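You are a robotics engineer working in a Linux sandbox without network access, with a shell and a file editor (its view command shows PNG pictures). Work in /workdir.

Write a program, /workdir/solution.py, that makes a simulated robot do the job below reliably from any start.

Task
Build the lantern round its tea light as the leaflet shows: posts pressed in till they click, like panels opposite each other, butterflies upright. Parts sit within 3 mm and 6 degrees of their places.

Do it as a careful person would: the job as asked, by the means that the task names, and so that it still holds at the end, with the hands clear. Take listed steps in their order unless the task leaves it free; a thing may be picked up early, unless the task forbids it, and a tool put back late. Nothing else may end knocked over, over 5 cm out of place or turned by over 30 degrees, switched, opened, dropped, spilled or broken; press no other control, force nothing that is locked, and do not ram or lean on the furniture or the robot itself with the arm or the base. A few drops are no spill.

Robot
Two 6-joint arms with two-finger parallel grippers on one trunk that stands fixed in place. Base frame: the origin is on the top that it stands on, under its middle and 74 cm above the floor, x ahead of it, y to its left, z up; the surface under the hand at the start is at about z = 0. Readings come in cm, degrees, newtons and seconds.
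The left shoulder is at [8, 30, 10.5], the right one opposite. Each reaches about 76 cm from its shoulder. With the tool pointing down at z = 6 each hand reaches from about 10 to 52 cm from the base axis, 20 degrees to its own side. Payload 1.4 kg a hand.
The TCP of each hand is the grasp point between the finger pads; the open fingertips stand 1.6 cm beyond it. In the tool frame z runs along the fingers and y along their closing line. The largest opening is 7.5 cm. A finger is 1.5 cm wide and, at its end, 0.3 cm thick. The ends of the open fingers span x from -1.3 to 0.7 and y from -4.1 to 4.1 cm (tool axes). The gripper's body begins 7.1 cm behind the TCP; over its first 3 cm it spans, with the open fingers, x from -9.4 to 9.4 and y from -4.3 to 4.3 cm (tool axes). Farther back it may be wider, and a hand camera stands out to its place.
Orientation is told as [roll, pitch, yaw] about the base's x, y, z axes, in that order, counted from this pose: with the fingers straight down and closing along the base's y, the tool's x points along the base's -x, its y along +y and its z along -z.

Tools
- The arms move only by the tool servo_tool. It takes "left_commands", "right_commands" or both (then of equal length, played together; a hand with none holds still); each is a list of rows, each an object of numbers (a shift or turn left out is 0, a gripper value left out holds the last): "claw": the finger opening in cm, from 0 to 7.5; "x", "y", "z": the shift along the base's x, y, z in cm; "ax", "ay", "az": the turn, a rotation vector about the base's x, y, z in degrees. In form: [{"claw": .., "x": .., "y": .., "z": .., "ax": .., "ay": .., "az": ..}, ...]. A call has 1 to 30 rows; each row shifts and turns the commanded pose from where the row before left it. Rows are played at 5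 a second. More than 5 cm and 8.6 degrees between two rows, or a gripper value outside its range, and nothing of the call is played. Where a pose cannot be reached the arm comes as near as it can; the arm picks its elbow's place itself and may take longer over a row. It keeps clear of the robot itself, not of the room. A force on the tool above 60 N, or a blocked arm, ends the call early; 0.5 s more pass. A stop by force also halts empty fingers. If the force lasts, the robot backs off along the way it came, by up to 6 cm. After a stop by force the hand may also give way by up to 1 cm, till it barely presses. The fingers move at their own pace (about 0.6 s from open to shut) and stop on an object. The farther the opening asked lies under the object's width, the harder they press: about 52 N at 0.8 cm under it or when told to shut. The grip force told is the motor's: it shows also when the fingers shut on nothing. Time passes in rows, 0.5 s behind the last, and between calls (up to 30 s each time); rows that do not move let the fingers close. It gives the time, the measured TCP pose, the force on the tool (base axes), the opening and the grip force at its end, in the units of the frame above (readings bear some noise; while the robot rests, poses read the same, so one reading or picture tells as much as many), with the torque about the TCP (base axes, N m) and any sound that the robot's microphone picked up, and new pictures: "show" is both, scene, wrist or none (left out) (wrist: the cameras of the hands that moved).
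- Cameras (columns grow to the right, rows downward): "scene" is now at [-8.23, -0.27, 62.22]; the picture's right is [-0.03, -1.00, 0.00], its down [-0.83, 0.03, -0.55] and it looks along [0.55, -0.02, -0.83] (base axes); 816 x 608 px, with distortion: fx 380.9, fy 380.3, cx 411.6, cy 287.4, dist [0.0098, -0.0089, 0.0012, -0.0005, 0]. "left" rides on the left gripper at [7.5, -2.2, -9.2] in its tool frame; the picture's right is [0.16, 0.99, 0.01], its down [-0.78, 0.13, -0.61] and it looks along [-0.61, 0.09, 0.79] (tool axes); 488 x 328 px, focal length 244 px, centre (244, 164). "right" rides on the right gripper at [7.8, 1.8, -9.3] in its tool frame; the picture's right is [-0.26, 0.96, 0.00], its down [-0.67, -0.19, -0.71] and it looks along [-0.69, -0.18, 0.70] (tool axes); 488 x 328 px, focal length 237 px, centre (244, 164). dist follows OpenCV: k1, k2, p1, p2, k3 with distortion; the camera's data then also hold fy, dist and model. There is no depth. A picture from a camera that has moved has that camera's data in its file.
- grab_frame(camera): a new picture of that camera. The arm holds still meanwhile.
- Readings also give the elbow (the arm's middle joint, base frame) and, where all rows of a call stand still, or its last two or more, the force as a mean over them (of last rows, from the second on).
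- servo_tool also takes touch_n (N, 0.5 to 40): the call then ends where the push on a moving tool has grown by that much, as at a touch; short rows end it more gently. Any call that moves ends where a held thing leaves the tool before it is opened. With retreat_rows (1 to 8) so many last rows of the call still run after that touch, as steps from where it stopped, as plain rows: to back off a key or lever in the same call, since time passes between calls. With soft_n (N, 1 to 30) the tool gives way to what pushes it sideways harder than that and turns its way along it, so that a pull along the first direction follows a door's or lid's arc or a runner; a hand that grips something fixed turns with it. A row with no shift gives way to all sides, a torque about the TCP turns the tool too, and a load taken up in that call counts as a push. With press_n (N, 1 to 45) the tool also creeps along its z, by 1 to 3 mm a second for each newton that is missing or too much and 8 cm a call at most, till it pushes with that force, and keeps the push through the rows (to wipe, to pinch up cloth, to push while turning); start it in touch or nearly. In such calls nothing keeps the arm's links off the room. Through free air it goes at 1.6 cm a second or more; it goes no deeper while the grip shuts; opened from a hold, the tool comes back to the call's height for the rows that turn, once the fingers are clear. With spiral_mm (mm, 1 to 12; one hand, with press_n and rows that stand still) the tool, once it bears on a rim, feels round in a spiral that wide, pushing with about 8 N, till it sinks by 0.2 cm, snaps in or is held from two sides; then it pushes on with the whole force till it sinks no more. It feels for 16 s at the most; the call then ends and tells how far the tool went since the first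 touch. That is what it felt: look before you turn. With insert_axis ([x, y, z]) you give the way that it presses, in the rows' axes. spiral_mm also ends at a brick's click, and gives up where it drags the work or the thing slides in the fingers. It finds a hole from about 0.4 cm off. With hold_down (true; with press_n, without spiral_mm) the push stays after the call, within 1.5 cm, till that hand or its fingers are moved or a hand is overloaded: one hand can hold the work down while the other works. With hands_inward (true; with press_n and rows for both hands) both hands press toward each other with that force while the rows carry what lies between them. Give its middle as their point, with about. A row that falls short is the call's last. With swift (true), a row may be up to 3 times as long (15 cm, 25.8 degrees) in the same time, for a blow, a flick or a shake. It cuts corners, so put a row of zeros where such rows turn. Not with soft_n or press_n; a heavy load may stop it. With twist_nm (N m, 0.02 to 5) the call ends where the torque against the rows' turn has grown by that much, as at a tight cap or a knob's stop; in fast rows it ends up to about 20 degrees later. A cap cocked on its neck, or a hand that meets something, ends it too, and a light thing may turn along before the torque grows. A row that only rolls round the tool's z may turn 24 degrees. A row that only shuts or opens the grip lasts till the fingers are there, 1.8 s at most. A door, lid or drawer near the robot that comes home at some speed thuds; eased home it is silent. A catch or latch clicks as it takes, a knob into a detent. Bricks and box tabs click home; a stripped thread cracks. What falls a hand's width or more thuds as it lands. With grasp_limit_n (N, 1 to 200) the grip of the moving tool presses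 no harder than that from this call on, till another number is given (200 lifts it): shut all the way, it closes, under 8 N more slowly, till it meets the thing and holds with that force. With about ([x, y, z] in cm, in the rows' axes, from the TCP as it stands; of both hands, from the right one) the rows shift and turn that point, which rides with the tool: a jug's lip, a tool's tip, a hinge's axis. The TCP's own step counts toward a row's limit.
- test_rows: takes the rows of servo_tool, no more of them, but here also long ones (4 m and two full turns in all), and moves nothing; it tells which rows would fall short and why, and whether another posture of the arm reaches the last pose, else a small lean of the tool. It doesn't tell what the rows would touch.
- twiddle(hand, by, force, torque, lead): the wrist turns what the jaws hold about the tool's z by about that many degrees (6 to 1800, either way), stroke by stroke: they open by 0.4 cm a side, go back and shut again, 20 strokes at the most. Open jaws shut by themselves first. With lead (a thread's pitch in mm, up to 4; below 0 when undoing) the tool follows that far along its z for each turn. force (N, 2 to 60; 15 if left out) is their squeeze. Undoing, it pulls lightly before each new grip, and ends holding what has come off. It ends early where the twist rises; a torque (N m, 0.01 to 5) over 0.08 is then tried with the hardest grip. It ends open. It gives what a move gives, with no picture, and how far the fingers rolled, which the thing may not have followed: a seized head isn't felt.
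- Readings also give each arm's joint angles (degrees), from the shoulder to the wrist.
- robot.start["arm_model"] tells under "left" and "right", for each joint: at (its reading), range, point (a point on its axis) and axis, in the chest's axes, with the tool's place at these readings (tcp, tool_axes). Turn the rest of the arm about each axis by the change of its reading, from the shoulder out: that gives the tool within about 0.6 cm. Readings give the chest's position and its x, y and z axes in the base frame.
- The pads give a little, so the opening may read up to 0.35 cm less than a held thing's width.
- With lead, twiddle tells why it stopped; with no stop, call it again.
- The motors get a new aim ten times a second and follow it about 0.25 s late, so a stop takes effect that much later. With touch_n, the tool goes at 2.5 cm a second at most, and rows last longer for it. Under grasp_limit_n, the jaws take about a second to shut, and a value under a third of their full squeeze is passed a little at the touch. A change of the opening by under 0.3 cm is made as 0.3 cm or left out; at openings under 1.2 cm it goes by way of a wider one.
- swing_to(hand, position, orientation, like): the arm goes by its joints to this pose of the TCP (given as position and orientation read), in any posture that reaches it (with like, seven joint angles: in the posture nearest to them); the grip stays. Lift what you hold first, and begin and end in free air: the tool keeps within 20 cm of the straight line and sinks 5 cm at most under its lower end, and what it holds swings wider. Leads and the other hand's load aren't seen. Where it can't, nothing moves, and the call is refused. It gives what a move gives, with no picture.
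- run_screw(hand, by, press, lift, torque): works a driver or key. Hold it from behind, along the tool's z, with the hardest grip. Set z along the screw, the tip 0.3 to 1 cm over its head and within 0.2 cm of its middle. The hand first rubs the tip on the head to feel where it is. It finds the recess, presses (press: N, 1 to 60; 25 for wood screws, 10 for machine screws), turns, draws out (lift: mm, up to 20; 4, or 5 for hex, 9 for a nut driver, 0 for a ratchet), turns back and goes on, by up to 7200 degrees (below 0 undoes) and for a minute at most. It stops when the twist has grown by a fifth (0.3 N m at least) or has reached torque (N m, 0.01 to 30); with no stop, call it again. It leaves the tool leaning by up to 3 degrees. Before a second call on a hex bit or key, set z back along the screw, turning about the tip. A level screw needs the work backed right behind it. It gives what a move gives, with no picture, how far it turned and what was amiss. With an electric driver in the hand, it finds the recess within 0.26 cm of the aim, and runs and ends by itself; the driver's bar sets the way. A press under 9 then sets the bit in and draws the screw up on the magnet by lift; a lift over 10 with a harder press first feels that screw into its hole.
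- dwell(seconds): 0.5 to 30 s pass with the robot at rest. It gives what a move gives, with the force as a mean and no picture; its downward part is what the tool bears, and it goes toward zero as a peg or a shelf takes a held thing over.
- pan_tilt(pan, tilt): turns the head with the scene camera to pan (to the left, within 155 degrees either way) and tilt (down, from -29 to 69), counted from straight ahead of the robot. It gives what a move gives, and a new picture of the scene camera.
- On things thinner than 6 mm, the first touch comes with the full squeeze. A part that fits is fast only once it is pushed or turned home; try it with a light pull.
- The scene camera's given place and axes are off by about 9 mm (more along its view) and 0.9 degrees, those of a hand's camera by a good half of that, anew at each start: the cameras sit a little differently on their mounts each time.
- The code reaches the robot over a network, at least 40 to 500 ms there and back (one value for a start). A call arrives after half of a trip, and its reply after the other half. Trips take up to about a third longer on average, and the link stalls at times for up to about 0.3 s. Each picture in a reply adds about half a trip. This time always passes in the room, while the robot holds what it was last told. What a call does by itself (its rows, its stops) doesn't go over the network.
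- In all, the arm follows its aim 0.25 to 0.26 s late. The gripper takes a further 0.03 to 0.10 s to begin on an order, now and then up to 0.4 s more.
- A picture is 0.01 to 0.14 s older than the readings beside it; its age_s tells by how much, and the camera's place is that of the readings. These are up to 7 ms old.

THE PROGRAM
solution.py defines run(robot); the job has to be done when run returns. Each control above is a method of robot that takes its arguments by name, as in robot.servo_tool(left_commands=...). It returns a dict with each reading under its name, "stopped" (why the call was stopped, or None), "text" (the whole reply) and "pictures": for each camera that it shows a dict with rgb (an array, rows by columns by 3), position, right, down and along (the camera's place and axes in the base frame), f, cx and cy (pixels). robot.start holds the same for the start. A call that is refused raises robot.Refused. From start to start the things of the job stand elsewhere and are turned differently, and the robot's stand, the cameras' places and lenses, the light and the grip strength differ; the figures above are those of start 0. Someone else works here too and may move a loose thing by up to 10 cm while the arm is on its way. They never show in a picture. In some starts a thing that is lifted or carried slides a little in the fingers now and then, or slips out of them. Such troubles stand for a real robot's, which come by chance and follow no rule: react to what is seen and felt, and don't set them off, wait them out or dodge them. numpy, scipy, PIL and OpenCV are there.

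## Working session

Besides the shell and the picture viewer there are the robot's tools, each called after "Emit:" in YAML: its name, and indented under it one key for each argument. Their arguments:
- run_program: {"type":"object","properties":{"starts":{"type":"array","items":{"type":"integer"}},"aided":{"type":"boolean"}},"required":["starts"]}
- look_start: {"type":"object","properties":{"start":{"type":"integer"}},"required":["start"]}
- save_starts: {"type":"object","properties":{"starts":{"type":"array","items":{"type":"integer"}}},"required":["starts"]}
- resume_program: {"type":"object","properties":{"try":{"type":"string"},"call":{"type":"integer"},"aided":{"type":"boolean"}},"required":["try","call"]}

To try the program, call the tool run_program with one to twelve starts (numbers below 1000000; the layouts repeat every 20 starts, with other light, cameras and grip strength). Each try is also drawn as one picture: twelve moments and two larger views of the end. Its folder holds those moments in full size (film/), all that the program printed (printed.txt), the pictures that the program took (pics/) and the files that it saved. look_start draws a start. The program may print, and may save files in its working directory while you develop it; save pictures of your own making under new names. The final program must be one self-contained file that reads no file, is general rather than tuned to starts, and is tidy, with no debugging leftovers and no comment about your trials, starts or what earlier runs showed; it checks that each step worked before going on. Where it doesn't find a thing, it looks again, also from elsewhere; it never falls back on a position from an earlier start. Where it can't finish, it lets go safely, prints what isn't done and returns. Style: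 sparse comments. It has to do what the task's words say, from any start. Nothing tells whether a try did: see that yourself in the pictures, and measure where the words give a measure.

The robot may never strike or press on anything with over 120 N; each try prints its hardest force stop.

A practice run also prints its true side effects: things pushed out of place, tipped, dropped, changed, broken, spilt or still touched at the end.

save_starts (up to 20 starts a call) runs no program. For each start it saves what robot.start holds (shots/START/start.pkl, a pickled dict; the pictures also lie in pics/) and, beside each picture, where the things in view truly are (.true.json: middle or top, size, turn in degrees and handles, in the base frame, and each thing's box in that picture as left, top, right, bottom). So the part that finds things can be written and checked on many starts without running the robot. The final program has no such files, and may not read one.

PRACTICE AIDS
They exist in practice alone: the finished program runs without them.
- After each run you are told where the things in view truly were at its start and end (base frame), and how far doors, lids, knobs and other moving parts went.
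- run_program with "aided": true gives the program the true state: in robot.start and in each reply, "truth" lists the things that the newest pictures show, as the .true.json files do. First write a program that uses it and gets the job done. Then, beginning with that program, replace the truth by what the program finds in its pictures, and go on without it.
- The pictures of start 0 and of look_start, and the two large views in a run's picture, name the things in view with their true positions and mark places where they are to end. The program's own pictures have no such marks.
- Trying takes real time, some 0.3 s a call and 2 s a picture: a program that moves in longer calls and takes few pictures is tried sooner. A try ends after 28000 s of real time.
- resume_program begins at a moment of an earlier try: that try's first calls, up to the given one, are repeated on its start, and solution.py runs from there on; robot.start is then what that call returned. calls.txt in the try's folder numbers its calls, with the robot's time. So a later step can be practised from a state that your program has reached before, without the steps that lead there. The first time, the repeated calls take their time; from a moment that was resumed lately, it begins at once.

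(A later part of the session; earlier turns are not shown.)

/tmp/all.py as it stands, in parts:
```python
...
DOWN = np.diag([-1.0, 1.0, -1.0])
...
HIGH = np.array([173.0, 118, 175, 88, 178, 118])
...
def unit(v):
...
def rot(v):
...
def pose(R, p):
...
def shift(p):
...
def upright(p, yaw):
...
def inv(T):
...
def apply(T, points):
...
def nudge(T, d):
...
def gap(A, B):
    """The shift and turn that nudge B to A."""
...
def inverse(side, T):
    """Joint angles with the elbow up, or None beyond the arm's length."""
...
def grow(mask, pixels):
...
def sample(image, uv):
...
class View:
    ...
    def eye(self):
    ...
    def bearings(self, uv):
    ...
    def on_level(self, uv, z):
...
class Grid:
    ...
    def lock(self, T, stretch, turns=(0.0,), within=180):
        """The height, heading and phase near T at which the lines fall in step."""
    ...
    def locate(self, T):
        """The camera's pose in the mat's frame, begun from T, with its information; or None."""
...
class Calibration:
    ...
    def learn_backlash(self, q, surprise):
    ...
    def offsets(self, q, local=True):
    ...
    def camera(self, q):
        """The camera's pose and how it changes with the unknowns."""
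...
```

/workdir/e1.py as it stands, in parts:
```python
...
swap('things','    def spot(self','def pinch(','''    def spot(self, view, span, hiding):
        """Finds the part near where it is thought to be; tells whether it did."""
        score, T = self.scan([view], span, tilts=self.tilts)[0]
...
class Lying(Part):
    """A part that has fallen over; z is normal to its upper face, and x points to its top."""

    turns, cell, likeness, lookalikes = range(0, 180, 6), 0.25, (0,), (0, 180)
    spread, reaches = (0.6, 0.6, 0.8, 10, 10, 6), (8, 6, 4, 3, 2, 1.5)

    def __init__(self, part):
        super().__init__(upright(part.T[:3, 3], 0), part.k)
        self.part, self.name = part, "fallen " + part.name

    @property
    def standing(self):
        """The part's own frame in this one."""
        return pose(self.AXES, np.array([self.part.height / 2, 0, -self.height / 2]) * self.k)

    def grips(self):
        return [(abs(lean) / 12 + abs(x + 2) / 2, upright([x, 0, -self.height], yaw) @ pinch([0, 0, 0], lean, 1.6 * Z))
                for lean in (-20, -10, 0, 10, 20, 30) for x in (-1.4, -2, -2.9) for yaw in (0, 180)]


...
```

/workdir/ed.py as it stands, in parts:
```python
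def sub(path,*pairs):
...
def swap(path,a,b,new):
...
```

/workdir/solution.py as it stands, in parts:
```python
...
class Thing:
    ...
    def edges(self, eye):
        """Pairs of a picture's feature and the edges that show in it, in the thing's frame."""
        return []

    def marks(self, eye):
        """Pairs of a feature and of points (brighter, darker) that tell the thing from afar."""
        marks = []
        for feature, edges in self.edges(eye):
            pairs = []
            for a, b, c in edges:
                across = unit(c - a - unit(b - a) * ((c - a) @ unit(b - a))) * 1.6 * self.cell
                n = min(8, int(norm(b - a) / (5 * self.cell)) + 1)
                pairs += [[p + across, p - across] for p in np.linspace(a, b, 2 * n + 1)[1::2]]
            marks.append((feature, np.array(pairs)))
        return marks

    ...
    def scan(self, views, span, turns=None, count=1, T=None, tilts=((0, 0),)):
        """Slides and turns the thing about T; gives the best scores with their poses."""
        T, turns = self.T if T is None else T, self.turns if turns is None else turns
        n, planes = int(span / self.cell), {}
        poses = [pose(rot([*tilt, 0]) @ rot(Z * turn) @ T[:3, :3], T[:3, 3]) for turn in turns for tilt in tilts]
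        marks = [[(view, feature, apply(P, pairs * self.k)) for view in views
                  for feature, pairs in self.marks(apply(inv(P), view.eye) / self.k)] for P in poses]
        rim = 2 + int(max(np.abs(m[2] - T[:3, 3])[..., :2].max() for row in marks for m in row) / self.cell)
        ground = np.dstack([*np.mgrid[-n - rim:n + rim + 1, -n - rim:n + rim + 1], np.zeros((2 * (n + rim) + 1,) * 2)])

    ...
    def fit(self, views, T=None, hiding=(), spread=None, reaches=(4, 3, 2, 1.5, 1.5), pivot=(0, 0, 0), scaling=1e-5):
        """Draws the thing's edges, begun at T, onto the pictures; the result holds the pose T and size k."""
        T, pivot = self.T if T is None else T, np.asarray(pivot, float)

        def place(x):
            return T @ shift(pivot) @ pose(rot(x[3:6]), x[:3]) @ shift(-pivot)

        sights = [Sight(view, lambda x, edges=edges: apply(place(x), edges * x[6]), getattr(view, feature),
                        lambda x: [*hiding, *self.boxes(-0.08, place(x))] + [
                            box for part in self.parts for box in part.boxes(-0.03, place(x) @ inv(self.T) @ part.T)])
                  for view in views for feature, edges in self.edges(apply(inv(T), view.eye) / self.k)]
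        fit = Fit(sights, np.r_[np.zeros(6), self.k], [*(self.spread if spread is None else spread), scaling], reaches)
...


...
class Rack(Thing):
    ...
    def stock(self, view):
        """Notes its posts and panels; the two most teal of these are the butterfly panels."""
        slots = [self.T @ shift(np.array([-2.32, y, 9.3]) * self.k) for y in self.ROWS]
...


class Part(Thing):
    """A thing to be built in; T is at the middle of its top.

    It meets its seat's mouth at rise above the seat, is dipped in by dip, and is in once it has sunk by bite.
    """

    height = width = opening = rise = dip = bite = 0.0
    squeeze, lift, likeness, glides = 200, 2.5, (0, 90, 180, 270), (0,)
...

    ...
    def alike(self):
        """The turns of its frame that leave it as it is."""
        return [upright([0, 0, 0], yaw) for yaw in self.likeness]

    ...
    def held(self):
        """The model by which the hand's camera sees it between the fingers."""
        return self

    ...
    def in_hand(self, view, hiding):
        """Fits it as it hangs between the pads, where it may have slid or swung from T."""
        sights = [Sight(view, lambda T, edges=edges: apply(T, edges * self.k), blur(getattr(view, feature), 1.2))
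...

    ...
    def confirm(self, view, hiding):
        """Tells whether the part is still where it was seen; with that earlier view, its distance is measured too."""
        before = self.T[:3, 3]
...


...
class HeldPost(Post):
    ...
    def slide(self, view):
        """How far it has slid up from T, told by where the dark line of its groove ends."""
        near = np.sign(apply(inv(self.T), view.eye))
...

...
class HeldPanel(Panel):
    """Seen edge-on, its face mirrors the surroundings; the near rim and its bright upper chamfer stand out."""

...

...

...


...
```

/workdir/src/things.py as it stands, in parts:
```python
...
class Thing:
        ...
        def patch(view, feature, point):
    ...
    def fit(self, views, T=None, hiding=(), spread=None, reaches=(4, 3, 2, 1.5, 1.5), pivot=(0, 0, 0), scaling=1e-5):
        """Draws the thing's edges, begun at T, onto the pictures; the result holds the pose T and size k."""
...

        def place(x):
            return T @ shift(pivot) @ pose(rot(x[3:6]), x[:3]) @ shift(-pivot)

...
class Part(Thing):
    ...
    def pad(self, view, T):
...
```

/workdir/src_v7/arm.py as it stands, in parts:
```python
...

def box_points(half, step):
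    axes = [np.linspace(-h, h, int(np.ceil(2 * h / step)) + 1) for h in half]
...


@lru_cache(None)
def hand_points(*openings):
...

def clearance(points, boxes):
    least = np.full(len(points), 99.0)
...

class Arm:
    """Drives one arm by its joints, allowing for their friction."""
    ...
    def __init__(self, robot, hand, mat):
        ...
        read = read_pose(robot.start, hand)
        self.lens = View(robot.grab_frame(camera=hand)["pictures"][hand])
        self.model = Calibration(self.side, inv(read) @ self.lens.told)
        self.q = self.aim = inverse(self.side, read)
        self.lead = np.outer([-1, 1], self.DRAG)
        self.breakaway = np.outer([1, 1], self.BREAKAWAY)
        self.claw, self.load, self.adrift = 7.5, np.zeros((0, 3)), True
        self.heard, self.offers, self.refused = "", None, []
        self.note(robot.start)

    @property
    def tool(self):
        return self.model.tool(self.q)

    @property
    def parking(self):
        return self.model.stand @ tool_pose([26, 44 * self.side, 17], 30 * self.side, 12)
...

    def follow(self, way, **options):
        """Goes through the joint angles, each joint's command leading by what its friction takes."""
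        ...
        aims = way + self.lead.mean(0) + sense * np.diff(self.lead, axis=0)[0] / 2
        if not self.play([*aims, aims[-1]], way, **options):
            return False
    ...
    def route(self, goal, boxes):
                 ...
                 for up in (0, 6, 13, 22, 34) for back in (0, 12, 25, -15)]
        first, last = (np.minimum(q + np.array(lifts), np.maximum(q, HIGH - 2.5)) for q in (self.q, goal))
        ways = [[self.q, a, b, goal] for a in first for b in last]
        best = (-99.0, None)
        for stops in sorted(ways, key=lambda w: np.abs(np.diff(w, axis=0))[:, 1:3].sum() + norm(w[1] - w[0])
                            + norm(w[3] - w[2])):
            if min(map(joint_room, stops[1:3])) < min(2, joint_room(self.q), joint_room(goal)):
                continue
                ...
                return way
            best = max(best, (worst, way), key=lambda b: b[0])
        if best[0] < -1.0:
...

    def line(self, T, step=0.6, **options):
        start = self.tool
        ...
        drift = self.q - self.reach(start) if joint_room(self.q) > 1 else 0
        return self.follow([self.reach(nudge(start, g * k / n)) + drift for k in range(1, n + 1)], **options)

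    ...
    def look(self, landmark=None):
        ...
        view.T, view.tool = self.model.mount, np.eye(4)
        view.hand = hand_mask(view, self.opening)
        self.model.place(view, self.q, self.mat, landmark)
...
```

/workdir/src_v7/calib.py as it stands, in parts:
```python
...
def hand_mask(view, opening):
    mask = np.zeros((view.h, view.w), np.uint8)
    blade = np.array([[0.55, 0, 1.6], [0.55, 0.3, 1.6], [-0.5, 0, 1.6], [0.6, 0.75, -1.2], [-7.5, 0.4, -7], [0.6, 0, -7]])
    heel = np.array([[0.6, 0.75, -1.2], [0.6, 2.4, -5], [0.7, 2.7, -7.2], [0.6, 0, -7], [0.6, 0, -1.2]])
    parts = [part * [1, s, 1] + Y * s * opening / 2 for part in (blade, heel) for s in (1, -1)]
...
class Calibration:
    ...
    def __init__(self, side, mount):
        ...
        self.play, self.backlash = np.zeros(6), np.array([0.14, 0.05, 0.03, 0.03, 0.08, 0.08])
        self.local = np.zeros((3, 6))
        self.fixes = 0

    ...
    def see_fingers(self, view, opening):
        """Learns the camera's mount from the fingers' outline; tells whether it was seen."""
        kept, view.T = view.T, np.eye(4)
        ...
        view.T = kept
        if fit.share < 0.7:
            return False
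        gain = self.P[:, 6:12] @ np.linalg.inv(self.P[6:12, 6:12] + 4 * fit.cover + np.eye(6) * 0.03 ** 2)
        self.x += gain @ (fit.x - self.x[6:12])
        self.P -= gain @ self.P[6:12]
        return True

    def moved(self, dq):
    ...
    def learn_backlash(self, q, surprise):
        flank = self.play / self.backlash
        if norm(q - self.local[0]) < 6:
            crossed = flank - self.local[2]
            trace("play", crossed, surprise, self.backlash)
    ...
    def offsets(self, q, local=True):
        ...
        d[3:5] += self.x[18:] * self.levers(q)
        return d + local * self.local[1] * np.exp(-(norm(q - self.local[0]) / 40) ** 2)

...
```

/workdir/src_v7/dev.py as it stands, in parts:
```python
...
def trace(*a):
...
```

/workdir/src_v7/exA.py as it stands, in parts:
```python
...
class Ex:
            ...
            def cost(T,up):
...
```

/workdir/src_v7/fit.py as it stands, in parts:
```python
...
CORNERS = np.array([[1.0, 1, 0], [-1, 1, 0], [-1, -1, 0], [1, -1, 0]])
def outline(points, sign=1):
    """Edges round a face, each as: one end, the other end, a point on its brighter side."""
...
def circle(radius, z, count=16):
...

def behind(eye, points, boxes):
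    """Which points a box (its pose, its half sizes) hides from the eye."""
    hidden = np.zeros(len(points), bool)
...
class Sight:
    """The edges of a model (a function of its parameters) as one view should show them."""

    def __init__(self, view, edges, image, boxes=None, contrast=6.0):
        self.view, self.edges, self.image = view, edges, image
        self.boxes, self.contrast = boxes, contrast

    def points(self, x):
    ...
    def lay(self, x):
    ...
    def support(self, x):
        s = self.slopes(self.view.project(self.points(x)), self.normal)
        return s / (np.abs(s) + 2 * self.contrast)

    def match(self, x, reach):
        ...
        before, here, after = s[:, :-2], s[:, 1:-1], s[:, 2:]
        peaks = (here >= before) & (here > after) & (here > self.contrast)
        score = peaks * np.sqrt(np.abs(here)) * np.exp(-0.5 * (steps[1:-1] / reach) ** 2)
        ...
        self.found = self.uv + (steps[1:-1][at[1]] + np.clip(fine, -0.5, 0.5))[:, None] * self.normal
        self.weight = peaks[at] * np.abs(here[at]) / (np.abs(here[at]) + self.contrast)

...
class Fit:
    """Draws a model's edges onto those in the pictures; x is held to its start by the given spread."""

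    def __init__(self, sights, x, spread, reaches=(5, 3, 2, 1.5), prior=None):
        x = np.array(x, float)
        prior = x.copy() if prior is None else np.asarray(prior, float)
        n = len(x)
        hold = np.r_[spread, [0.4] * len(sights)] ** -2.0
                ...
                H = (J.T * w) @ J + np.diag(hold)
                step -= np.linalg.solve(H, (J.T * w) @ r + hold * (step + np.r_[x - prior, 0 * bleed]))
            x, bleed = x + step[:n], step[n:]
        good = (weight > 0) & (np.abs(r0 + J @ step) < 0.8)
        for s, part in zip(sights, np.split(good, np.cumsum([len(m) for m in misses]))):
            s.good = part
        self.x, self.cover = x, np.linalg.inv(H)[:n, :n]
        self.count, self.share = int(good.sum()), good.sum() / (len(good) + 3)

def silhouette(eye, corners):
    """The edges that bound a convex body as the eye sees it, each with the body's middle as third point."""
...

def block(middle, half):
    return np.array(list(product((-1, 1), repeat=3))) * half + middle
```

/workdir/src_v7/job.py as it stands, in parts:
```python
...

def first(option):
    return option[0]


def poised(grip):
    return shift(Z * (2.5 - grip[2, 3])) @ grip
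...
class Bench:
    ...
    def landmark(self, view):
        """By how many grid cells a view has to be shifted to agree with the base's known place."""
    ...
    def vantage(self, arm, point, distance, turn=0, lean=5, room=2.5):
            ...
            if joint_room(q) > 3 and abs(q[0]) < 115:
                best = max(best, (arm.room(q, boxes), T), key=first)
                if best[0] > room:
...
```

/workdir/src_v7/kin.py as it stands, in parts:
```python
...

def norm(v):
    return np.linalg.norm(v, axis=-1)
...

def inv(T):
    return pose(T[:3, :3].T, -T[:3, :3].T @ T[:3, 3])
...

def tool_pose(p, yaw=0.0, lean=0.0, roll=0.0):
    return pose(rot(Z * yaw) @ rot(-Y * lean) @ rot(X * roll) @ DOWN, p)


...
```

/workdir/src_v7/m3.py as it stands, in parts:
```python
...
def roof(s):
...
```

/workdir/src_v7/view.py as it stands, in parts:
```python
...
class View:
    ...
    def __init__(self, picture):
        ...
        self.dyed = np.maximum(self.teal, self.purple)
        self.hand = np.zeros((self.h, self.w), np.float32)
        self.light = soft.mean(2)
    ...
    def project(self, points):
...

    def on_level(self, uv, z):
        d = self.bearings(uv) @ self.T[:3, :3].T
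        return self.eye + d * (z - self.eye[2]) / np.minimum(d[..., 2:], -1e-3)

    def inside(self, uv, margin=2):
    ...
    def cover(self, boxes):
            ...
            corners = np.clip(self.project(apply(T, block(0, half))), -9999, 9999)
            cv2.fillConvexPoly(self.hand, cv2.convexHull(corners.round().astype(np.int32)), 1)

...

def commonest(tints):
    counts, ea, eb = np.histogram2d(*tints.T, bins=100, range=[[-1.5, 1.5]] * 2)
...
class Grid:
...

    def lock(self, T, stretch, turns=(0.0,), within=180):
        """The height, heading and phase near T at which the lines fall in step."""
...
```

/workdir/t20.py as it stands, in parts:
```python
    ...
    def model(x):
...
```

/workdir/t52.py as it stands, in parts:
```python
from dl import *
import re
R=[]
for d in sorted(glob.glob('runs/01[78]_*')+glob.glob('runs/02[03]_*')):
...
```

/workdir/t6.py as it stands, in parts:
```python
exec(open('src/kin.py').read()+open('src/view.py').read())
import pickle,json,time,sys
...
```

```bash
cd /workdir; cat > e2.py <<'E'
from ed import *
sub('kin',('import re\n','''"""Builds the tea-light lantern: tea light, four posts, two teal panels, two purple panels, roof.

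The cutting mat's grid tells where each camera truly is, and edge models of the parts are fitted to the pictures.
Lengths are in cm and angles in degrees; poses are 4 x 4 matrices, with z = 0 on the mat.
"""

import re
'''),
('''def tool_pose(p, yaw=0.0, lean=0.0, roll=0.0):
    return pose(rot(Z * yaw) @ rot(-Y * lean) @ rot(X * roll) @ DOWN, p)
''','''def tool_pose(p, yaw, lean):
    return pose(rot(Z * yaw) @ rot(-Y * lean) @ DOWN, p)


def block(middle, half):
    return np.array(list(product((-1, 1), repeat=3))) * half + middle


def box_points(half, step):
    axes = [np.linspace(-h, h, int(np.ceil(2 * h / step)) + 1) for h in half]
    return np.stack(np.meshgrid(*axes), -1).reshape(-1, 3)


def clearance(points, boxes):
    """How far each point is from the nearest box; a box is a pose with half sizes."""
    least = np.full(len(points), 99.0)
    for T, half in boxes:
        d = np.abs(apply(inv(T), points)) - half
        least = np.minimum(least, norm(np.maximum(d, 0)) + np.minimum(d.max(1), 0))
    return least
'''),
('''def norm(v):''','''def first(option):
    return option[0]


def norm(v):'''))
swap('arm','def box_points(','@lru_cache','')
swap('arm','def clearance(','class Arm:','')
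swap('job','def first(','def poised','')
swap('fit','def block(',None,'')
sub('fit',('Which points a box (its pose, its half sizes) hides','Which points a box hides'),
('''    def __init__(self, view, edges, image, boxes=None, contrast=6.0):
        self.view, self.edges, self.image = view, edges, image
        self.boxes, self.contrast = boxes, contrast
''','''    CONTRAST = 6.0

    def __init__(self, view, edges, image, boxes=None):
        self.view, self.edges, self.image, self.boxes = view, edges, image, boxes
'''),('2 * self.contrast','2 * self.CONTRAST'),('here > self.contrast','here > self.CONTRAST'),('+ self.contrast)','+ self.CONTRAST)'),
('''    def __init__(self, sights, x, spread, reaches=(5, 3, 2, 1.5), prior=None):
        x = np.array(x, float)
        prior = x.copy() if prior is None else np.asarray(prior, float)
''','''    def __init__(self, sights, start, spread, reaches):
        x = start = np.array(start, float)
'''),('x - prior','x - start'),
('''        for s, part in zip(sights, np.split(good, np.cumsum([len(m) for m in misses]))):
            s.good = part
''',''))
s=open('src/fit.py').read();i=s.index('def silhouette(');sil=s[i:].rstrip()+'\n\n\n';s=s[:i].replace('def behind(',sil+'def behind(');open('src/fit.py','w').write(s)
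swap('view','def commonest(','    def lock(','''def mat_mask(view):
    """The pixels that have the commonest greenish tint of the bench."""
    tint = blur(view.tint, 1.2)
    v, u = np.mgrid[0:view.h:4, 0:view.w:4]
    near = norm(view.on_mat(np.dstack([u, v])) - [25, 0, 0]) < 32
    green = near & (tint[v, u, 0] > 0.08) & (tint[v, u, 0] < 0.95) & (view.light[v, u] > np.log(62))
    if green.sum() < 100:
        return np.zeros((view.h, view.w), bool)
    counts, ea, eb = np.histogram2d(*tint[v, u][green].T, bins=100, range=[[-1.5, 1.5]] * 2)
    i, j = np.unravel_index(np.argmax(blur(counts, 1.0)), counts.shape)
    commonest = np.array([ea[i], eb[j]]) + 0.015
    return norm(tint - commonest) < 0.09 + 0.1 * commonest[0]


def thin_lines(view, mask):
    """Points on the thin bright lines within the mask, and the lines' directions there."""
    image = blur(view.log.mean(2), 0.9)
    gx, gy, xx, yy, xy = (cv2.Sobel(image, cv2.CV_32F, *order) / scale for order, scale in
                          (((1, 0), 8), ((0, 1), 8), ((2, 0), 4), ((0, 2), 4), ((1, 1), 4)))
    sine, cosine = -2 * blur(xy, 1.5), blur(yy - xx, 1.5)
    angle = 0.5 * np.arctan2(sine, cosine)
    nx, ny = np.cos(angle), np.sin(angle)
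    curve = -(xx * nx * nx + 2 * xy * nx * ny + yy * ny * ny)
    step = (gx * nx + gy * ny) / np.maximum(curve, 1e-6)
    ridge = grow(mask, -2) & (curve > 0.003) & (curve < 0.09) & (np.abs(step) < 0.55)
    ridge = np.pad(ridge[2:-2, 2:-2], 2)
    if ridge.sum() < 150:
        return np.zeros((2, 0, 2))
    strength = np.hypot(sine, cosine) * curve
    v, u = np.nonzero(ridge & (strength > np.percentile(strength[ridge], 35)))
    n = np.stack([nx[v, u], ny[v, u]], 1)
    uv, along = np.stack([u, v], 1) + n * step[v, u, None], n[:, ::-1] * [1, -1]
    # Unlike grain, a line goes on to either side.
    bends = sample(np.dstack([xx, 2 * xy, yy]), uv + np.multiply.outer([-7, -4, 4, 7], along)).mean(0)
    lasting = -(bends * n[:, [0, 0, 1]] * n[:, [0, 1, 1]]).sum(1) > 0.3 * curve[v, u]
    return uv[lasting], along[lasting]


class Grid:
    """The lines of the cutting mat in one picture; they tell where its camera truly is."""

    def __init__(self, view):
        self.view = view
        self.rays = self.normals = np.zeros((0, 3))
        uv, along = thin_lines(view, mat_mask(view))
        if len(uv) >= 100:
            self.rays = view.bearings(uv)
            self.normals = unit(np.cross(self.rays, view.bearings(uv + along)))
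            some = self.rays[::10]
            self.plainest = some[np.argmax((some @ self.rays.T > 0.985).sum(1) * (some @ view.T[2, :3]) ** 4)]

    def crossings(self, T, within):
        """Where the lines' points lie on the mat, within so many degrees of its plainest patch."""
        d, n = self.rays @ T[:3, :3].T, np.abs(self.normals @ T[:2, :3].T)
        keep = (d[:, 2] < -0.35) & (n.min(1) < 0.25 * n.max(1))
        keep &= self.rays @ self.plainest > np.cos(np.radians(within))
        d, axis = d[keep], np.argmax(n[keep], 1)
        far = -T[2, 3] / d[:, 2]
        return d, axis, far, T[axis, 3] + far * d[np.arange(len(d)), axis]

''')
sub('view',('''pictures


def blur''','''pictures

PITCH = 2.0


def blur'''),('''    def on_level(self, uv, z):''','''    def on_mat(self, uv):'''),('self.eye + d * (z - self.eye[2]) /','self.eye - d * self.eye[2] /'))
swap('calib','    def place(',None,'''    def learn(self, q, seen, noise):
        """Takes in a measured pose of the camera, unless it is past belief; tells whether it did."""
        T, J = self.camera(q)
        slop = (J[:, :6] * self.SLOP ** 2) @ J[:, :6].T + np.eye(6) * 0.025 ** 2
        surprise = gap(seen, T) @ np.linalg.solve(J @ self.P @ J.T + slop + noise, gap(seen, T))
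        if surprise > 150:
            return False
        doubt = (slop + noise) * max(1.0, surprise / 10) ** 2 * (1 if norm(q - self.last_q) > 10 else 30)
        before = self.x.copy()
        for _ in range(3):
            gain = self.P @ J.T @ np.linalg.inv(J @ self.P @ J.T + doubt)
            self.x = before + gain @ (gap(seen, T) + J @ (self.x - before))
            T, J = self.camera(q)
        keep = np.eye(20) - gain @ J
        self.P = keep @ self.P @ keep.T + gain @ doubt @ gain.T
        T = nudge(T, slop @ np.linalg.solve(slop + noise, gap(seen, T)))
        true = inverse(self.side, inv(self.stand) @ T @ inv(self.mount))
        if true is not None:
            self.learn_backlash(q, true - q - self.offsets(q))
            self.last_q, self.last_flank = q, self.play / self.backlash
            self.leftover = true - q - self.offsets(q, False)
        self.fixes += 1
        return True

    def place(self, view, q, mat, landmark=None):
        """Gives the view its true pose; the landmark settles which of the grid's cells are in view."""
        view.T, view.located = self.camera(q)[0], False
        found = Grid(view).locate(inv(mat) @ view.T)
        if found:
            view.T = mat @ found[0]
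            view.tool = view.T @ inv(self.mount)
            cells = landmark(view) if landmark else np.zeros(3)
            turn = np.kron(np.eye(2), mat[:3, :3])
            noise = turn @ np.linalg.inv(found[1] + np.eye(6)) @ turn.T
            view.located = cells is not None and self.learn(q, shift(cells) @ view.T, noise)
        view.tool = self.tool(q)
        view.T = view.tool @ self.mount


''')
sub('calib',('        self.local = np.zeros((3, 6))\n','        self.last_q, self.last_flank, self.leftover = np.zeros((3, 6))\n'),
('if norm(q - self.local[0]) < 6','if norm(q - self.last_q) < 6'),('flank - self.local[2]','flank - self.last_flank'),
('self.local[1] * np.exp(-(norm(q - self.local[0]) / 40) ** 2)','self.leftover * np.exp(-(norm(q - self.last_q) / 40) ** 2)'),
('''    @property
    def mount(self):''','''    @property
    def ready(self):
        return self.fixes >= 4

    @property
    def mount(self):'''),
("from the fingers' outline; tells whether it was seen.","from the fingers' outline."),
('''        if fit.share < 0.7:
            return False
''','''        if fit.share < 0.7:
            return
'''),('''        self.P -= gain @ self.P[6:12]
        return True
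''','''        self.P -= gain @ self.P[6:12]
'''),
('''[-0.5, 0, 1.6], [0.6, 0.75, -1.2], [-7.5, 0.4, -7], [0.6, 0, -7]])''','''[-0.5, 0, 1.6],
                      [0.6, 0.75, -1.2], [-7.5, 0.4, -7], [0.6, 0, -7]])'''))
sub('arm',('def follow(self, way, **options):','def follow(self, way):'),('[*aims, aims[-1]], way, **options)','[*aims, aims[-1]], way)'),
('step=0.6, **options):','step=0.6):'),('for k in range(1, n + 1)], **options)','for k in range(1, n + 1)])'),
('''        first, last = (np.minimum(q + np.array(lifts), np.maximum(q, HIGH - 2.5)) for q in (self.q, goal))
        ways = [[self.q, a, b, goal] for a in first for b in last]
        best = (-99.0, None)
        for stops in sorted(ways, key=lambda w: np.abs(np.diff(w, axis=0))[:, 1:3].sum() + norm(w[1] - w[0])
                            + norm(w[3] - w[2])):
''','''        raised = [np.minimum(q + np.array(lifts), np.maximum(q, HIGH - 2.5)) for q in (self.q, goal)]
        ways = [[self.q, a, b, goal] for a, b in product(*raised)]
        ways.sort(key=lambda w: np.abs(np.diff(w, axis=0))[:, 1:3].sum() + norm(w[1] - w[0]) + norm(w[3] - w[2]))
        best = (-99.0, None)
        for stops in ways:
'''),('key=lambda b: b[0]','key=first'),
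('''        self.claw, self.load, self.adrift = 7.5, np.zeros((0, 3)), True
        self.heard, self.offers, self.refused = "", None, []
''','''        self.claw = 7.5
        self.load = np.zeros((0, 3))
        self.offers = None
        self.adrift = True
        self.refused = []
        self.heard = ""
'''))
E
python3 e2.py; ./build.sh final; grep -n "fixes" src/job.py src/arm.py; tail -c 120 src/arm.py | cat -A | tail -5
```

```text
2118 solution.py
src/job.py:76:            if arm.model.fixes >= 4:
src/job.py:129:        if not self.held and any(arm.model.fixes >= 4 for arm in self.arms):
src/job.py:279:            ready = arm.model.fixes >= 4
src/job.py:537:            if arm.model.fixes < 4:
src/arm.py:279:        if self.model.fixes < 4 and not len(self.load):
        self.model.place(view, self.q, self.mat, landmark)$
        trace_view(self, view)$
        return view$
$
$
```

```bash
cd /workdir; cat > src/things.py <<'E'
# ---------------------------------------------------------------- the things of the kit

BASE_TOP, SOCKET = 1.41, 3.64
POST_LENGTH, POST_HALF = 9.6, 0.648
PEG_LENGTH, PEG_HALF = 0.89, 0.36
POST_TOP = BASE_TOP + POST_LENGTH - PEG_LENGTH
PANEL_HALF = np.array([3.3, 0.1, 4.125])
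EAVES, KNOB = 4.52, 0.95
PAD = np.array([-0.25, 0, 0.5])
TIP = np.array([0, 0, 1.6])


def quartered(edges):
    return np.vstack([apply(turned(yaw), edges) for yaw in (0, 90, 180, 270)])


def pinch(at, lean, pad=PAD):
    """The tool's pose in which this point of its fingers is at that place."""
    return tool_pose(at, 0, lean) @ shift(-pad)


class Thing:
    """A rigid thing at pose T, k times its nominal size, with the parts that stand in it.

    Its solids are boxes (middle, half sizes). It is searched for at its turns, in steps of one cell;
    spread tells how far (3 shifts, 3 turns) a fit may then move it.
    """

    solids = ()
    turns, cell = (0,), 0.2
    spread = (0.5, 0.5, 0.002, 0.01, 0.01, 4)

    def __init__(self, T, k=1.0):
        self.T, self.k = T, k
        self.parts = []

    def edges(self, eye):
        """Pairs of a picture's feature and the edges that show in it, in the thing's frame."""
        return []

    def marks(self, eye):
        """Pairs of a feature and of points (brighter, darker) that tell the thing from afar."""
        marks = []
        for feature, edges in self.edges(eye):
            pairs = []
            for a, b, c in edges:
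                across = unit(c - a - unit(b - a) * ((c - a) @ unit(b - a))) * 1.6 * self.cell
                n = min(8, int(norm(b - a) / (5 * self.cell)) + 1)
                pairs += [[p + across, p - across] for p in np.linspace(a, b, 2 * n + 1)[1::2]]
            marks.append((feature, np.array(pairs)))
        return marks

    def boxes(self, margin=0.0, T=None):
        T = self.T if T is None else T
        return [(T @ shift(np.multiply(at, self.k)), np.multiply(half, self.k) + margin) for at, half in self.solids]

    def move(self, T):
        for part in self.parts:
            part.T = T @ inv(self.T) @ part.T
        self.T = T

    def scan(self, view, span, turns=None, count=1, T=None, tilts=((0, 0),)):
        """Slides and turns the thing about T; gives the best scores with their poses."""
        T, turns = self.T if T is None else T, turns or self.turns
        poses = [pose(rot([*tilt, 0]) @ rot(Z * turn) @ T[:3, :3], T[:3, 3]) for turn in turns for tilt in tilts]
        marks = [[(feature, pair) for feature, pairs in self.marks(apply(inv(P), view.eye) / self.k)
                  for pair in apply(P, pairs * self.k) - T[:3, 3]] for P in poses]
        n = int(span / self.cell)
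        rim = 2 + int(max(np.abs(pair[:, :2]).max() for row in marks for _, pair in row) / self.cell)
        cells = np.stack(np.mgrid[-n - rim:n + rim + 1, -n - rim:n + rim + 1], -1) @ [X, Y]

        @lru_cache(None)
        def plane(feature, level):
            uv = view.project(T[:3, 3] + (cells + Z * level) * self.cell)
            clear = view.inside(uv) & (sample(view.hidden, uv) < 0.5)
            return np.where(clear, sample(getattr(view, feature), uv), np.nan)

        def patch(feature, offset):
            i, j, level = np.round(offset / self.cell).astype(int)
            return plane(feature, level)[rim + i:rim + i + 2 * n + 1, rim + j:rim + j + 2 * n + 1]

        scores = np.zeros((len(poses), 2 * n + 1, 2 * n + 1), np.float32)
        for index, row in enumerate(marks):
            for feature, (bright, dark) in row:
                step = np.nan_to_num(patch(feature, bright) - patch(feature, dark), copy=False)
                scores[index] += step / (np.abs(step) + 20)
            scores[index] /= len(row)
        best, found = scores.max(0), []
        for _ in range(count):
            i, j = np.unravel_index(np.argmax(best), best.shape)
            found.append((best[i, j], shift(cells[rim + i, rim + j] * self.cell) @ poses[scores[:, i, j].argmax()]))
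            cv2.circle(best, (int(j), int(i)), 12, -1, -1)
        return found

    def fit(self, views, T, hiding=(), spread=None, reaches=(4, 3, 2, 1.5, 1.5), pivot=(0, 0, 0), scaling=1e-5):
        """Draws the thing's edges, begun at T, onto the pictures; the result holds the pose T and size k."""
        def place(x):
            return T @ shift(pivot) @ pose(rot(x[3:6]), x[:3]) @ inv(shift(pivot))

        def hiders(x):
            own = [box for part in self.parts for box in part.boxes(-0.03, place(x) @ inv(self.T) @ part.T)]
            return [*hiding, *self.boxes(-0.08, place(x)), *own]

        sights = [Sight(view, lambda x, edges=edges: apply(place(x), edges * x[6]), getattr(view, feature), hiders)
                  for view in views for feature, edges in self.edges(apply(inv(T), view.eye) / self.k)]
        fit = Fit(sights, np.r_[np.zeros(6), self.k], [*(spread or self.spread), scaling], reaches)
        fit.T, fit.k = place(fit.x), fit.x[6]
        return fit


class Leaflet(Thing):
    name = "leaflet"
    turns, cell = range(-40, 41, 2), 0.5
    LEAN = pose(rot(Y * 29.5), 0)
    RIM = [[0, 20.2, 14], [0, 20.2, 0], [0, 0, 0], [0, -20.2, 0], [0, -20.2, 14]]

    def edges(self, eye):
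        edges = apply(self.LEAN, outline(self.RIM)[:4])
        return [("blue", edges), ("grey", edges)]

    def boxes(self, margin=0.0, T=None):
        return [((self.T if T is None else T) @ self.LEAN @ shift([5, 0, 15]), np.array([5, 22, 15]) + margin)]


class Lantern(Thing):
    name = "base"
    solids = [([0, 0, BASE_TOP / 2], [5, 5, BASE_TOP / 2])]
    turns, level, likely = range(-44, 46, 4), 0, 0.3

    def edges(self, eye):
        posts = [inv(self.T) @ part.T for part in self.parts if isinstance(part, Post)]
        sockets = [outline(CORNERS * 0.39 + corner * SOCKET + Z * BASE_TOP, -1) for corner in CORNERS
                   if all(corner @ T[:3, 3] < SOCKET for T in posts)]
        edges = [("pale", np.vstack([outline(CORNERS * 5 + Z * BASE_TOP), *sockets]))]
        if eye[2] > POST_TOP + 7:
            edges += [("blue", apply(pose(T[:3, :3], T[:3, 3] / self.k), Post.TOP)) for T in posts]
        return edges


class Rack(Thing):
    name = "rack"
    solids = [([0, 0, 0.6], [6.72, 8.44, 0.6]), ([-2.32, 0, 1.7], [3.9, 6.7, 0.5])]
    turns, cell, level, likely = range(0, 360, 4), 0.3, 0, 0.42
    ROWS = (-6.05, -2.02, 2.02, 6.05)

    def edges(self, eye):
        return [("wood", silhouette(eye, block(*self.solids[0])))]

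    def rows(self, kind):
        if not self.parts:
            return self.ROWS
        return [(inv(self.T) @ part.T)[1, 3] / self.k for part in self.parts if isinstance(part, kind)]

    def marks(self, eye):
        dyed = [[[x, y, 8.8], [4.56, y + x / 4, 1.2]] for y in self.rows(Panel) for x in (-5.1, -3.2, -1.4, 0.5)]
        tops = [[[4.56, y, 9.96], [4.56 + x, y, 9.96]] for y in self.rows(Post) for x in (-1.2, 1.2)]
        stocked = [(feature, np.array(pairs)) for feature, pairs in (("dyed", dyed), ("blue", tops)) if pairs]
        return super().marks(eye) + stocked

    def stock(self, view):
        """Notes its posts and panels; the two most teal of these are the butterfly panels."""
        slots = [self.T @ shift(np.array([-2.32, y, 9.3]) * self.k) for y in self.ROWS]
        band = np.linspace([-2.4, 0, -0.8], [2.4, 0, -0.8], 15)
        slots.sort(key=lambda T: np.median(sample(view.tint[..., 0], view.project(apply(T, band)))))
        self.parts = [Panel(T, self.k, colour) for T, colour in zip(slots, ("purple", "purple", "teal", "teal"))]
        self.parts += [Post(self.T @ shift(np.array([4.56, y, 9.96]) * self.k), self.k) for y in self.ROWS]


class Part(Thing):
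    """A thing to be built in; T is at the middle of its top.

    It meets its seat's mouth at rise above the seat, is dipped in by dip, and is in once it has sunk by bite.
    It is aimed within leeway, and may be off by slides in the fingers and by play in its seat.
    While it is held, the camera looks at its cue, or past it through windows (shares of the picture's width).
    """

    likeness, lookalikes = (0, 90, 180, 270), (0,)
    span, tilts, reaches = 1.3, ((0, 0),), (4, 3, 2, 1.5, 1.5)
    squeeze, lift, glides = 200, 2.5, (0,)
    cue, windows, afar, doubt = np.zeros(3), (), 30, 0.025
    leeway = (0.04, 0.04, 0.1, 0.4, 0.4, 0.4)

    def __init__(self, T, k):
        super().__init__(T, k)
        self.sighting = self.origin = self.lying = None
        self.clicked = False

    @property
    def foot(self):
        return shift(-Z * self.height * self.k)

    @property
    def alike(self):
        """The turns of its frame that leave it as it is."""
        return [turned(yaw) for yaw in self.likeness]

    def outline(self):
        return np.vstack([apply(T, box_points(half, 1.6)) for T, half in self.boxes(T=np.eye(4))])

    def held(self):
        """The model by which the hand's camera sees it between the fingers."""
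        return self

    def pad(self, view, T):
        return apply(inv(T) @ view.tool, PAD)

    def swung(self, view):
        pad = self.pad(view, self.T)
        return [self.T @ shift(pad) @ pose(rot(Y * angle), 0) @ shift(-pad) for angle in range(-15, 16)]

    def slipped(self, view):
        return [T @ shift([slant * slide, 0, slide]) for T in self.swung(view)
                for slide in np.arange(-2.1, 0.5, 0.15) for slant in (-0.25, 0, 0.25)]

    def in_hand(self, view, hiding):
        """Fits it as it hangs between the pads, where it may have slid or swung from T."""
        sights = [Sight(view, lambda T, edges=edges: apply(T, edges * self.k), blur(getattr(view, feature), 1.2))
                  for feature, edges in self.edges(apply(inv(self.T), view.eye) / self.k)]
        for sight in sights:
            sight.lay(self.T)
        starts = sorted(self.slipped(view), key=lambda T: -sum(sight.support(T).sum() for sight in sights))
        kept, *others = [self.fit([view], T, hiding, self.slides, pivot=self.pad(view, T))
                         for T in (self.T, *starts[:3])]
        moved = best_fit(others)
        return moved if moved.share > kept.share + self.doubt else kept

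    def convinces(self, fit, view):
        return fit.share > 0.6 and fit.count >= 15

    def spot(self, view, span, hiding):
        """Finds the part near where it is thought to be; tells whether it did."""
        likeliest = self.scan(view, span, tilts=self.tilts)[0][1]
        starts = [likeliest @ turned(yaw) for yaw in self.lookalikes] + [self.T]
        fit = best_fit(self.fit([view], T, hiding, reaches=self.reaches) for T in starts)
        trace("spot", self.name, fit.share, fit.count, gap(fit.T, self.T))
        if not self.convinces(fit, view):
            return False
        self.T = min((fit.T @ turn for turn in self.alike), key=lambda T: norm(gap(T, self.T)))
        return True

    def confirm(self, view, hiding):
        """Tells whether the part is still where it was seen; with that earlier view, its distance is measured too."""
        before = self.T[:3, 3]
        if not self.spot(view, 1.3, hiding):
            return False
        if self.sighting:
            ray = unit(self.T[:3, 3] - view.eye)
            slant, off = np.cross([ray, before - self.T[:3, 3]], unit(before - self.sighting.eye))
            crossing = shift(ray * (slant @ off) / (slant @ slant + 0.01)) @ self.T
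            fit = self.fit([self.sighting, view], crossing, hiding, (0.5, 0.5, 0.6, *self.spread[3:]), self.reaches)
            trace("stereo", fit.share, norm(slant), gap(crossing, self.T)[:3], gap(fit.T, self.T))
            self.sighting = view
            if fit.share > 0.65:
                self.T = fit.T
        return True


class Post(Part):
    name = "post"
    solids = [([0, 0, -POST_LENGTH / 2], [POST_HALF, POST_HALF, POST_LENGTH / 2])]
    turns, cell, level, likely = range(0, 90, 9), 0.07, POST_LENGTH, 0.66
    spread, reaches = (0.3, 0.3, 0.002, 0.01, 0.01, 6), (2.5, 2, 1.5, 1.5)
    height, width, opening, lift = POST_LENGTH, 1.28, 2.8, 3.0
    rise, dip, bite = PEG_LENGTH, 0.45, 0.25
    cue = -Z * 11
    leeway = (0.035, 0.035, 0.1, 0.6, 0.6, 0.8)
    play = (0.2, 0.2, 0.05, 0.01, 0.01, 3)
    TOP = quartered([[[0.64, 0.27, 0], [0.64, 0.64, 0], [0.3, 0.3, 0]],
                     [[0.27, 0.64, 0], [0.64, 0.64, 0], [0.3, 0.3, 0]],
                     [[0.3, 0.27, 0], [0.64, 0.27, 0], [0.6, 0.6, 0]],
                     [[0.27, 0.3, 0], [0.27, 0.64, 0], [0.6, 0.6, 0]],
                     [[0.3, -0.27, 0], [0.3, 0.27, 0], [0, 0, 0]]])

    def edges(self, eye):
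        return [("blue", self.TOP)] + (self.flanks(eye) if self.sighting else [])

    def marks(self, eye):
        return super().marks(eye)[:1]

    def flanks(self, eye):
        edges = silhouette(eye, block(-Z * 3.5, [POST_HALF, POST_HALF, 3.5]))
        return [("colour", edges[edges[:, 0, 2] != edges[:, 1, 2]])]

    def confirm(self, view, hiding):
        flanks = PostFlanks(self.T, self.k)
        return super().confirm(view, hiding) or flanks.fit([view], self.T, hiding, reaches=(1.5,)).share > 0.6

    def held(self):
        return HeldPost(self.T, self.k)

    def fallen(self):
        return LyingPost(self)

    def grips(self):
        """Poses of the tool in the part's frame, each after its cost."""
        return [(abs(lean - 15) / 15 + (3 - depth) / 1.5, pinch(-Z * depth, lean))
                for lean in (5, 15, 22, 30, 38) for depth in (3, 2.2)]


class PostFlanks(Post):
    spread = (0.03, 0.03, 0.002, 0.3, 0.3, 0.5)

    def edges(self, eye):
        return self.flanks(eye)


class HeldPost(Post):
    solids = ()
    slides, doubt = (0.05, 0.04, 0.02, 0.4, 0.5, 0.5), 0.2

    def edges(self, eye):
        o, p, end, neck = POST_HALF, PEG_HALF, -POST_LENGTH, PEG_LENGTH - POST_LENGTH
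        back = -X if abs(eye[1]) > 1.5 * o else Z
        lines = [([o, o, neck] + 1.3 * back, [o, o, neck], Y), ([o, o, neck], [o, p + 0.1, neck], -Z),
                 ([p, p, end] + 0.4 * back, [p, p, end], Y), ([p, p, end], [p, -p, end], -Z),
                 ([p, -p, end], [p, -p, end + 0.4], -Y), ([o, -0.26, neck], [o, -o, neck], -Z),
                 ([o, -o, neck], [o, -o, neck + 1.5], -Y)]
        rounded = np.array([[a, b, a + 0.1 * out] for a, b, out in lines]) - X * 0.05
        return [("pale", rounded * [*np.sign(eye[:2]), 1])]

    def slide(self, view):
        """How far it has slid up from T, told by where the dark line of its groove ends."""
        near = np.sign(apply(inv(self.T), view.eye))
        z = np.arange(self.pad(view, self.T)[2] - 1.5, 2, 0.02)
        lines = [[POST_HALF * near[0], y * near[1], 0] for y in (-0.42, 0.02, 0.42)] + z[:, None, None] * Z
        light = sample(view.light, view.project(apply(self.T, lines * self.k)))
        groove = np.clip(light[:, ::2] - light[:, 1:2], -0.1, 0.1).mean(1)
        return z[np.argmax(np.cumsum(groove - 0.04))] * self.k + 0.04

    def slipped(self, view):
        return self.swung(view)


class Panel(Part):
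    """Where the hand has no room to follow, it is let glide down the last of its grooves."""

    solids, likeness = [(-Z * PANEL_HALF, PANEL_HALF)], (0, 180)
    turns, cell = range(-8, 9, 2), 0.1
    spread = (0.3, 0.3, 0.002, 3, 0.01, 3)
    height, width, opening = 2 * PANEL_HALF[2], 0.2, 2.3
    rise, dip, bite = POST_TOP - BASE_TOP, 0.7, 0.5
    glides = (0, 0.7, 1.4, 2.1, 2.8, 3.5)
    cue = np.array([-3.6, 0, -8.9])
    play = (0.04, 0.2, 0.3, 1, 0.3, 2)
    RIM = np.vstack([s * np.array([[3.3, 0, 3.9], [3.08, 0, 4.125], [-3.08, 0, 4.125], [-3.3, 0, 3.9]])
                     for s in (1, -1)]) - Z * PANEL_HALF

    def __init__(self, T, k, colour):
        super().__init__(T, k)
        self.colour, self.name = colour, colour + " panel"

    def edges(self, eye):
        return [(self.colour, silhouette(eye, np.vstack([self.RIM + Y * 0.1, self.RIM - Y * 0.1])))]

    def held(self):
        return HeldPanel(self.T, self.k, self.colour)

    def fallen(self):
        return LyingPanel(self)

    def grips(self):
        return [(abs(lean - 10) / 15 + abs(depth - 3.2) / 2 + abs(along) / 3, pinch([along, 0, -depth], lean))
                for lean, depth, along in product((2, 10, 16, 22, 29, 36, 44), (2.2, 3.2, 4.4), (-2.2, -1.2, 0))]


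class HeldPanel(Panel):
    """Seen edge-on, its face mirrors the surroundings; the near rim and its bright upper chamfer stand out."""

    solids = ()
    slides = (0.07, 0.04, 0.2, 0.4, 0.3, 0.5)

    def edges(self, eye):
        foot, knee, top = self.RIM[[7, 0, 1]] * [np.sign(eye[0]), 1, 1]
        sides = [[foot + Y * y, knee + Y * y, foot] for y in (0.1, -0.1)]
        tip, *chamfer = [[a + Y * 0.1, a - Y * 0.1, b] for a, b in ((foot, knee), (knee, top), (top, knee))]
        return super().edges(eye) + [(self.colour, np.array(sides + [tip] * 6)), ("blue", np.array(chamfer * 5))]

    def slipped(self, view):
        return [self.T @ shift(Z * z) for z in np.arange(-2.4, 1.5, 0.06)]


class TeaLight(Part):
    name = "tea light"
    solids, likeness = [([0, 0, -0.75], [1.5, 1.5, 0.75])], range(0, 360, 6)
    level, likely, span = 2.5, 0.58, 3
    spread = (0.5, 0.5, 0.6, 0.01, 0.01, 0.01)
    height, width, opening, squeeze = 1.5, 3.6, 5.2, 8
    rise, dip, bite = 0.5, 0.4, 0.22
    windows, afar = (0.5,), 16
    leeway = (0.05, 0.05, 0.12, 1, 1, 5)
    slides = (0.1, 0.04, 0.1, 0.4, 2, 0.01)
    play = (0.2, 0.2, 0.2, 0.01, 0.01, 3)
    RIM = outline(circle(1.79, -0.07, 20))

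    def edges(self, eye):
        return [("blue", self.RIM)]

    def marks(self, eye):
        rim = super().marks(eye)[0][1]
        wall = [[0.5 * p * [1, 1, 0], p] for p in circle(1.8, -0.8) if unit(p[:2]) @ unit(eye[:2]) > 0.3]
        return [("blue", rim), ("grey", rim[::2]), ("pale", np.vstack([rim * [[0.4], [1.05]], wall, wall]))]

    def convinces(self, fit, view):
        """The dark wick tells it from the empty ring on the base, and that it is the right way up."""
        middle = sample(view.light, view.project(apply(fit.T, box_points([0.45, 0.45, 0], 0.06))))
        return super().convinces(fit, view) and np.median(middle) - middle.min() > 0.06

    def held(self):
        return ShadedTeaLight(self.T, self.k)

    def grips(self):
        return [(abs(lean - 3) / 8, pinch(-Z * self.k, lean, TIP))
                for lean in (-37, -31, -24, -16, -7, 3, 12, 22, 30, 35, 39, 42)]


class ShadedTeaLight(TeaLight):
    def edges(self, eye):
        return [("colour", self.RIM)]


class Roof(Part):
    name = "roof"
    solids = [([0, 0, -4.93], [4.71, 4.71, 0.42]), ([0, 0, -4], [3.1, 3.1, 0.55]),
              ([0, 0, -2.9], [1.44, 1.44, 0.53]), ([0, 0, -1.1], [0.95, 0.95, 1.1])]
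    turns, level, likely, span = range(0, 90, 6), 6.36, 0.42, 3
    tilts = [(a, b) for a in range(-10, 11, 5) for b in range(-10, 11, 5) if a * a + b * b < 150]
    spread, reaches = (0.5, 0.5, 0.7, 4, 4, 4), (7, 5, 4, 3, 2, 1.5)
    height, width, opening = 5.36, 1.85, 3.8
    rise, dip, bite = 0.74, 0.55, 0.33
    windows = (0.15, 0.85)
    leeway = (0.04, 0.04, 0.12, 0.5, 0.5, 0.5)
    slides = (0.2, 0.1, 0.2, 2, 3, 2)
    play = spread
    SLOPE = unit([3.265, 0, -2.15])
    DOTS = np.array([[2.59, y, 1.396 - EAVES] for y in (-1.15, 0, 1.15)])

    def edges(self, eye):
        eaves, top, ring = CORNERS * 4.71 - Z * EAVES, CORNERS * 1.445 + Z * (2.15 - EAVES), circle(0.25, 0, 8)
        dots = np.vstack([outline(dot + ring[:, :1] * self.SLOPE + ring[:, 1:2] * Y, -1) for dot in self.DOTS])
        frame = np.vstack([outline(eaves), outline(top), np.stack([eaves, top, 0 * top], 1)])
        return [("colour", frame), ("pale", quartered(dots))]

    def marks(self, eye):
        side = unit(np.cross(eye, Z))
        disc = circle(1, 0, 12)[:, :2] @ [side, unit(np.cross(eye, side))]
        knob = np.stack([0.45 * disc, 1.45 * disc], 1) - Z * KNOB
        eaves = quartered([[[4.1, y, 0.4 - EAVES], [5.5, y, -EAVES]] for y in (-3.3, -1.1, 1.1, 3.3)])
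        dots = quartered([[dot + 0.65 * s * self.SLOPE, dot] for dot in self.DOTS for s in (1, -1)])
        marks = [("teal", knob), ("pale", knob[:, ::-1]), ("grey", eaves)]
        return marks + [("pale", dots)] if norm(eye) < 45 else marks

    def grips(self):
        return [(abs(lean - 10) / 10, pinch(-Z * KNOB * self.k, lean)) for lean in (-8, 2, 10, 18, 27, 36)]


class Lying(Part):
    """A part that has fallen over; z is normal to its upper face, and x points to its top."""

    likeness, lookalikes = (0,), (0, 180)
    turns, cell = range(0, 180, 6), 0.25
    spread, reaches = (0.6, 0.6, 0.8, 10, 10, 6), (8, 6, 4, 3, 2, 1.5)

    def __init__(self, part):
        super().__init__(shift(part.T[:3, 3]), part.k)
        self.part, self.name, self.origin = part, "fallen " + part.name, self.T

    @property
    def standing(self):
        """The part's own frame in this one."""
        return pose(self.AXES, np.array([self.part.height / 2, 0, -self.height / 2]) * self.k)

    def grips(self):
        return [(abs(lean) / 12 + (x + 2.9), upright([x, 0, 0.3 - self.height], yaw) @ pinch([0, 0, 0], lean, TIP))
                for lean, x, yaw in product((-20, -10, 0, 10, 20, 30), (-1.5, -2.2, -2.9), (0, 180))]


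class LyingPost(Lying):
    solids = [(-Z * POST_HALF, [POST_LENGTH / 2, POST_HALF, POST_HALF])]
    level, likely = 2.3, 0.58
    tilts = [(0, 0), (12, 0), (-12, 0), (0, 12), (0, -12)]
    spread = (0.6, 0.6, 0.8, 2, 8, 6)
    height, width, opening = 2 * POST_HALF, Post.width, Post.opening
    AXES = np.array([-Z, Y, X]).T

    def edges(self, eye):
        end, neck = POST_LENGTH / 2, PEG_LENGTH - POST_LENGTH / 2
        face = outline([[neck, -POST_HALF, 0], [end, -POST_HALF, 0], [end, POST_HALF, 0], [neck, POST_HALF, 0]])[:3]
        peg = outline([[neck, PEG_HALF, 0], [-end, PEG_HALF, 0], [-end, -PEG_HALF, 0], [neck, -PEG_HALF, 0]])[:3]
        return [("blue", np.vstack([face, face[1:2], face[1:2]] + [peg + Z * (PEG_HALF - POST_HALF)] * 3))]

    def marks(self, eye):
        sides = [[[x, 0.4 * s, 0], [x, 1.3 * s, -0.6]] for x in np.linspace(-4, 4, 6) for s in (1, -1)]
        ends = [[[4.3 * s, y, 0], [5.6 * s, y, -0.6]] for y in (-0.3, 0.3) for s in (1, -1)]
        return [(feature, np.array(sides + ends)) for feature in ("blue", "grey")]


class LyingPanel(Lying):
    solids = [(-Z * 0.1, PANEL_HALF[[2, 0, 1]])]
    level, likely = 1.2, 0.45
    tilts = [(a, b) for a in range(-51, 52, 17) for b in range(-51, 52, 17) if a * a + b * b < 3000]
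    height, width, opening, squeeze = 0.2, 2 * PANEL_HALF[0], 7.5, 15
    AXES = np.array([Y, Z, X]).T
    DOTS = np.array([[x, 0.78 * n, 0] for x in (3.3, -3.3) for n in range(-3, 4)])
    WINGS = [outline(circle(radius, 0) + [x, y, 0])[:8] * [1, s, 1]
             for x, y, radius in ((1.55, 1.72, 0.8), (-1.5, 1.36, 0.6)) for s in (1, -1)]

    def __init__(self, part):
        super().__init__(part)
        self.likeness, self.motif = ((0,), self.WINGS) if part.colour == "teal" else ((0, 180), [])

    def edges(self, eye):
        white = [outline(circle(0.17, 0, 4) + dot) for dot in self.DOTS] + self.motif
        return [(self.part.colour, outline(CORNERS * PANEL_HALF[[2, 0, 1]])), ("pale", np.vstack(white))]

    def marks(self, eye):
        rim = np.array([[3.7, y, 0] for y in (-2.4, 0, 2.4)] + [[x, 2.9, 0] for x in (-3, -1, 1, 3)])
        rim = np.stack([rim, rim + np.array([X] * 3 + [Y] * 4)], 1)
        motif = np.array([[[2.7, 2.6 * s, 0], [1.45, 1.45 * s, 0]] for s in (1, -1)])
        dots = np.stack([self.DOTS, self.DOTS * [0.86, 1, 1]], 1)
        marks = [(self.part.colour, np.vstack([rim, -rim, motif, -motif]))]
        return marks + [("pale", dots[::2])] if norm(eye) < 28 else marks


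E
cat > e2.py <<'E'
from ed import *
import re
sub('kin',('def inv(T):','''def turned(yaw):
    return upright(0, yaw)


def inv(T):'''))
s=open('src/fit.py').read().rstrip()+'''


def best_fit(fits):
    return max(fits, key=lambda fit: fit.share)


''';open('src/fit.py','w').write(s)
for f in ('src/view.py','src/arm.py','dl.py'):
    s=open(f).read();s=s.replace('self.hand,','self.hidden,').replace('self.hand =','self.hidden =') if 'view' in f else s.replace('view.hand =','view.hidden =').replace('v.hand=','v.hidden=');open(f,'w').write(s)
sub('arm',('if self.model.fixes < 4 and','if not self.model.ready and'))
E
python3 e2.py; grep -n "hand\b\|hidden" src/view.py; grep -n "\.hand\b" src/calib.py src/job.py | cut -c1-100
```

```text
46:        self.hidden = np.zeros((self.h, self.w), np.float32)
82:            cv2.fillConvexPoly(self.hidden, cv2.convexHull(corners.round().astype(np.int32)), 1)
86:        clear = (sample(self.hidden, uv) < 0.5) | (apply(inv(self.tool), points)[..., 0] > 0.6)
src/job.py:81:        raise Failed(f"the {arm.hand} camera does not find the base")
src/job.py:283:        trace("PLAN", part.name, plan[0], arm.hand, grip[:3, 3], np.degrees(np.arcsin
src/job.py:558:        trace("OFFER", giver.hand, round(grip[1, 1]), round(np.degrees(np.arcsin(grip
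```

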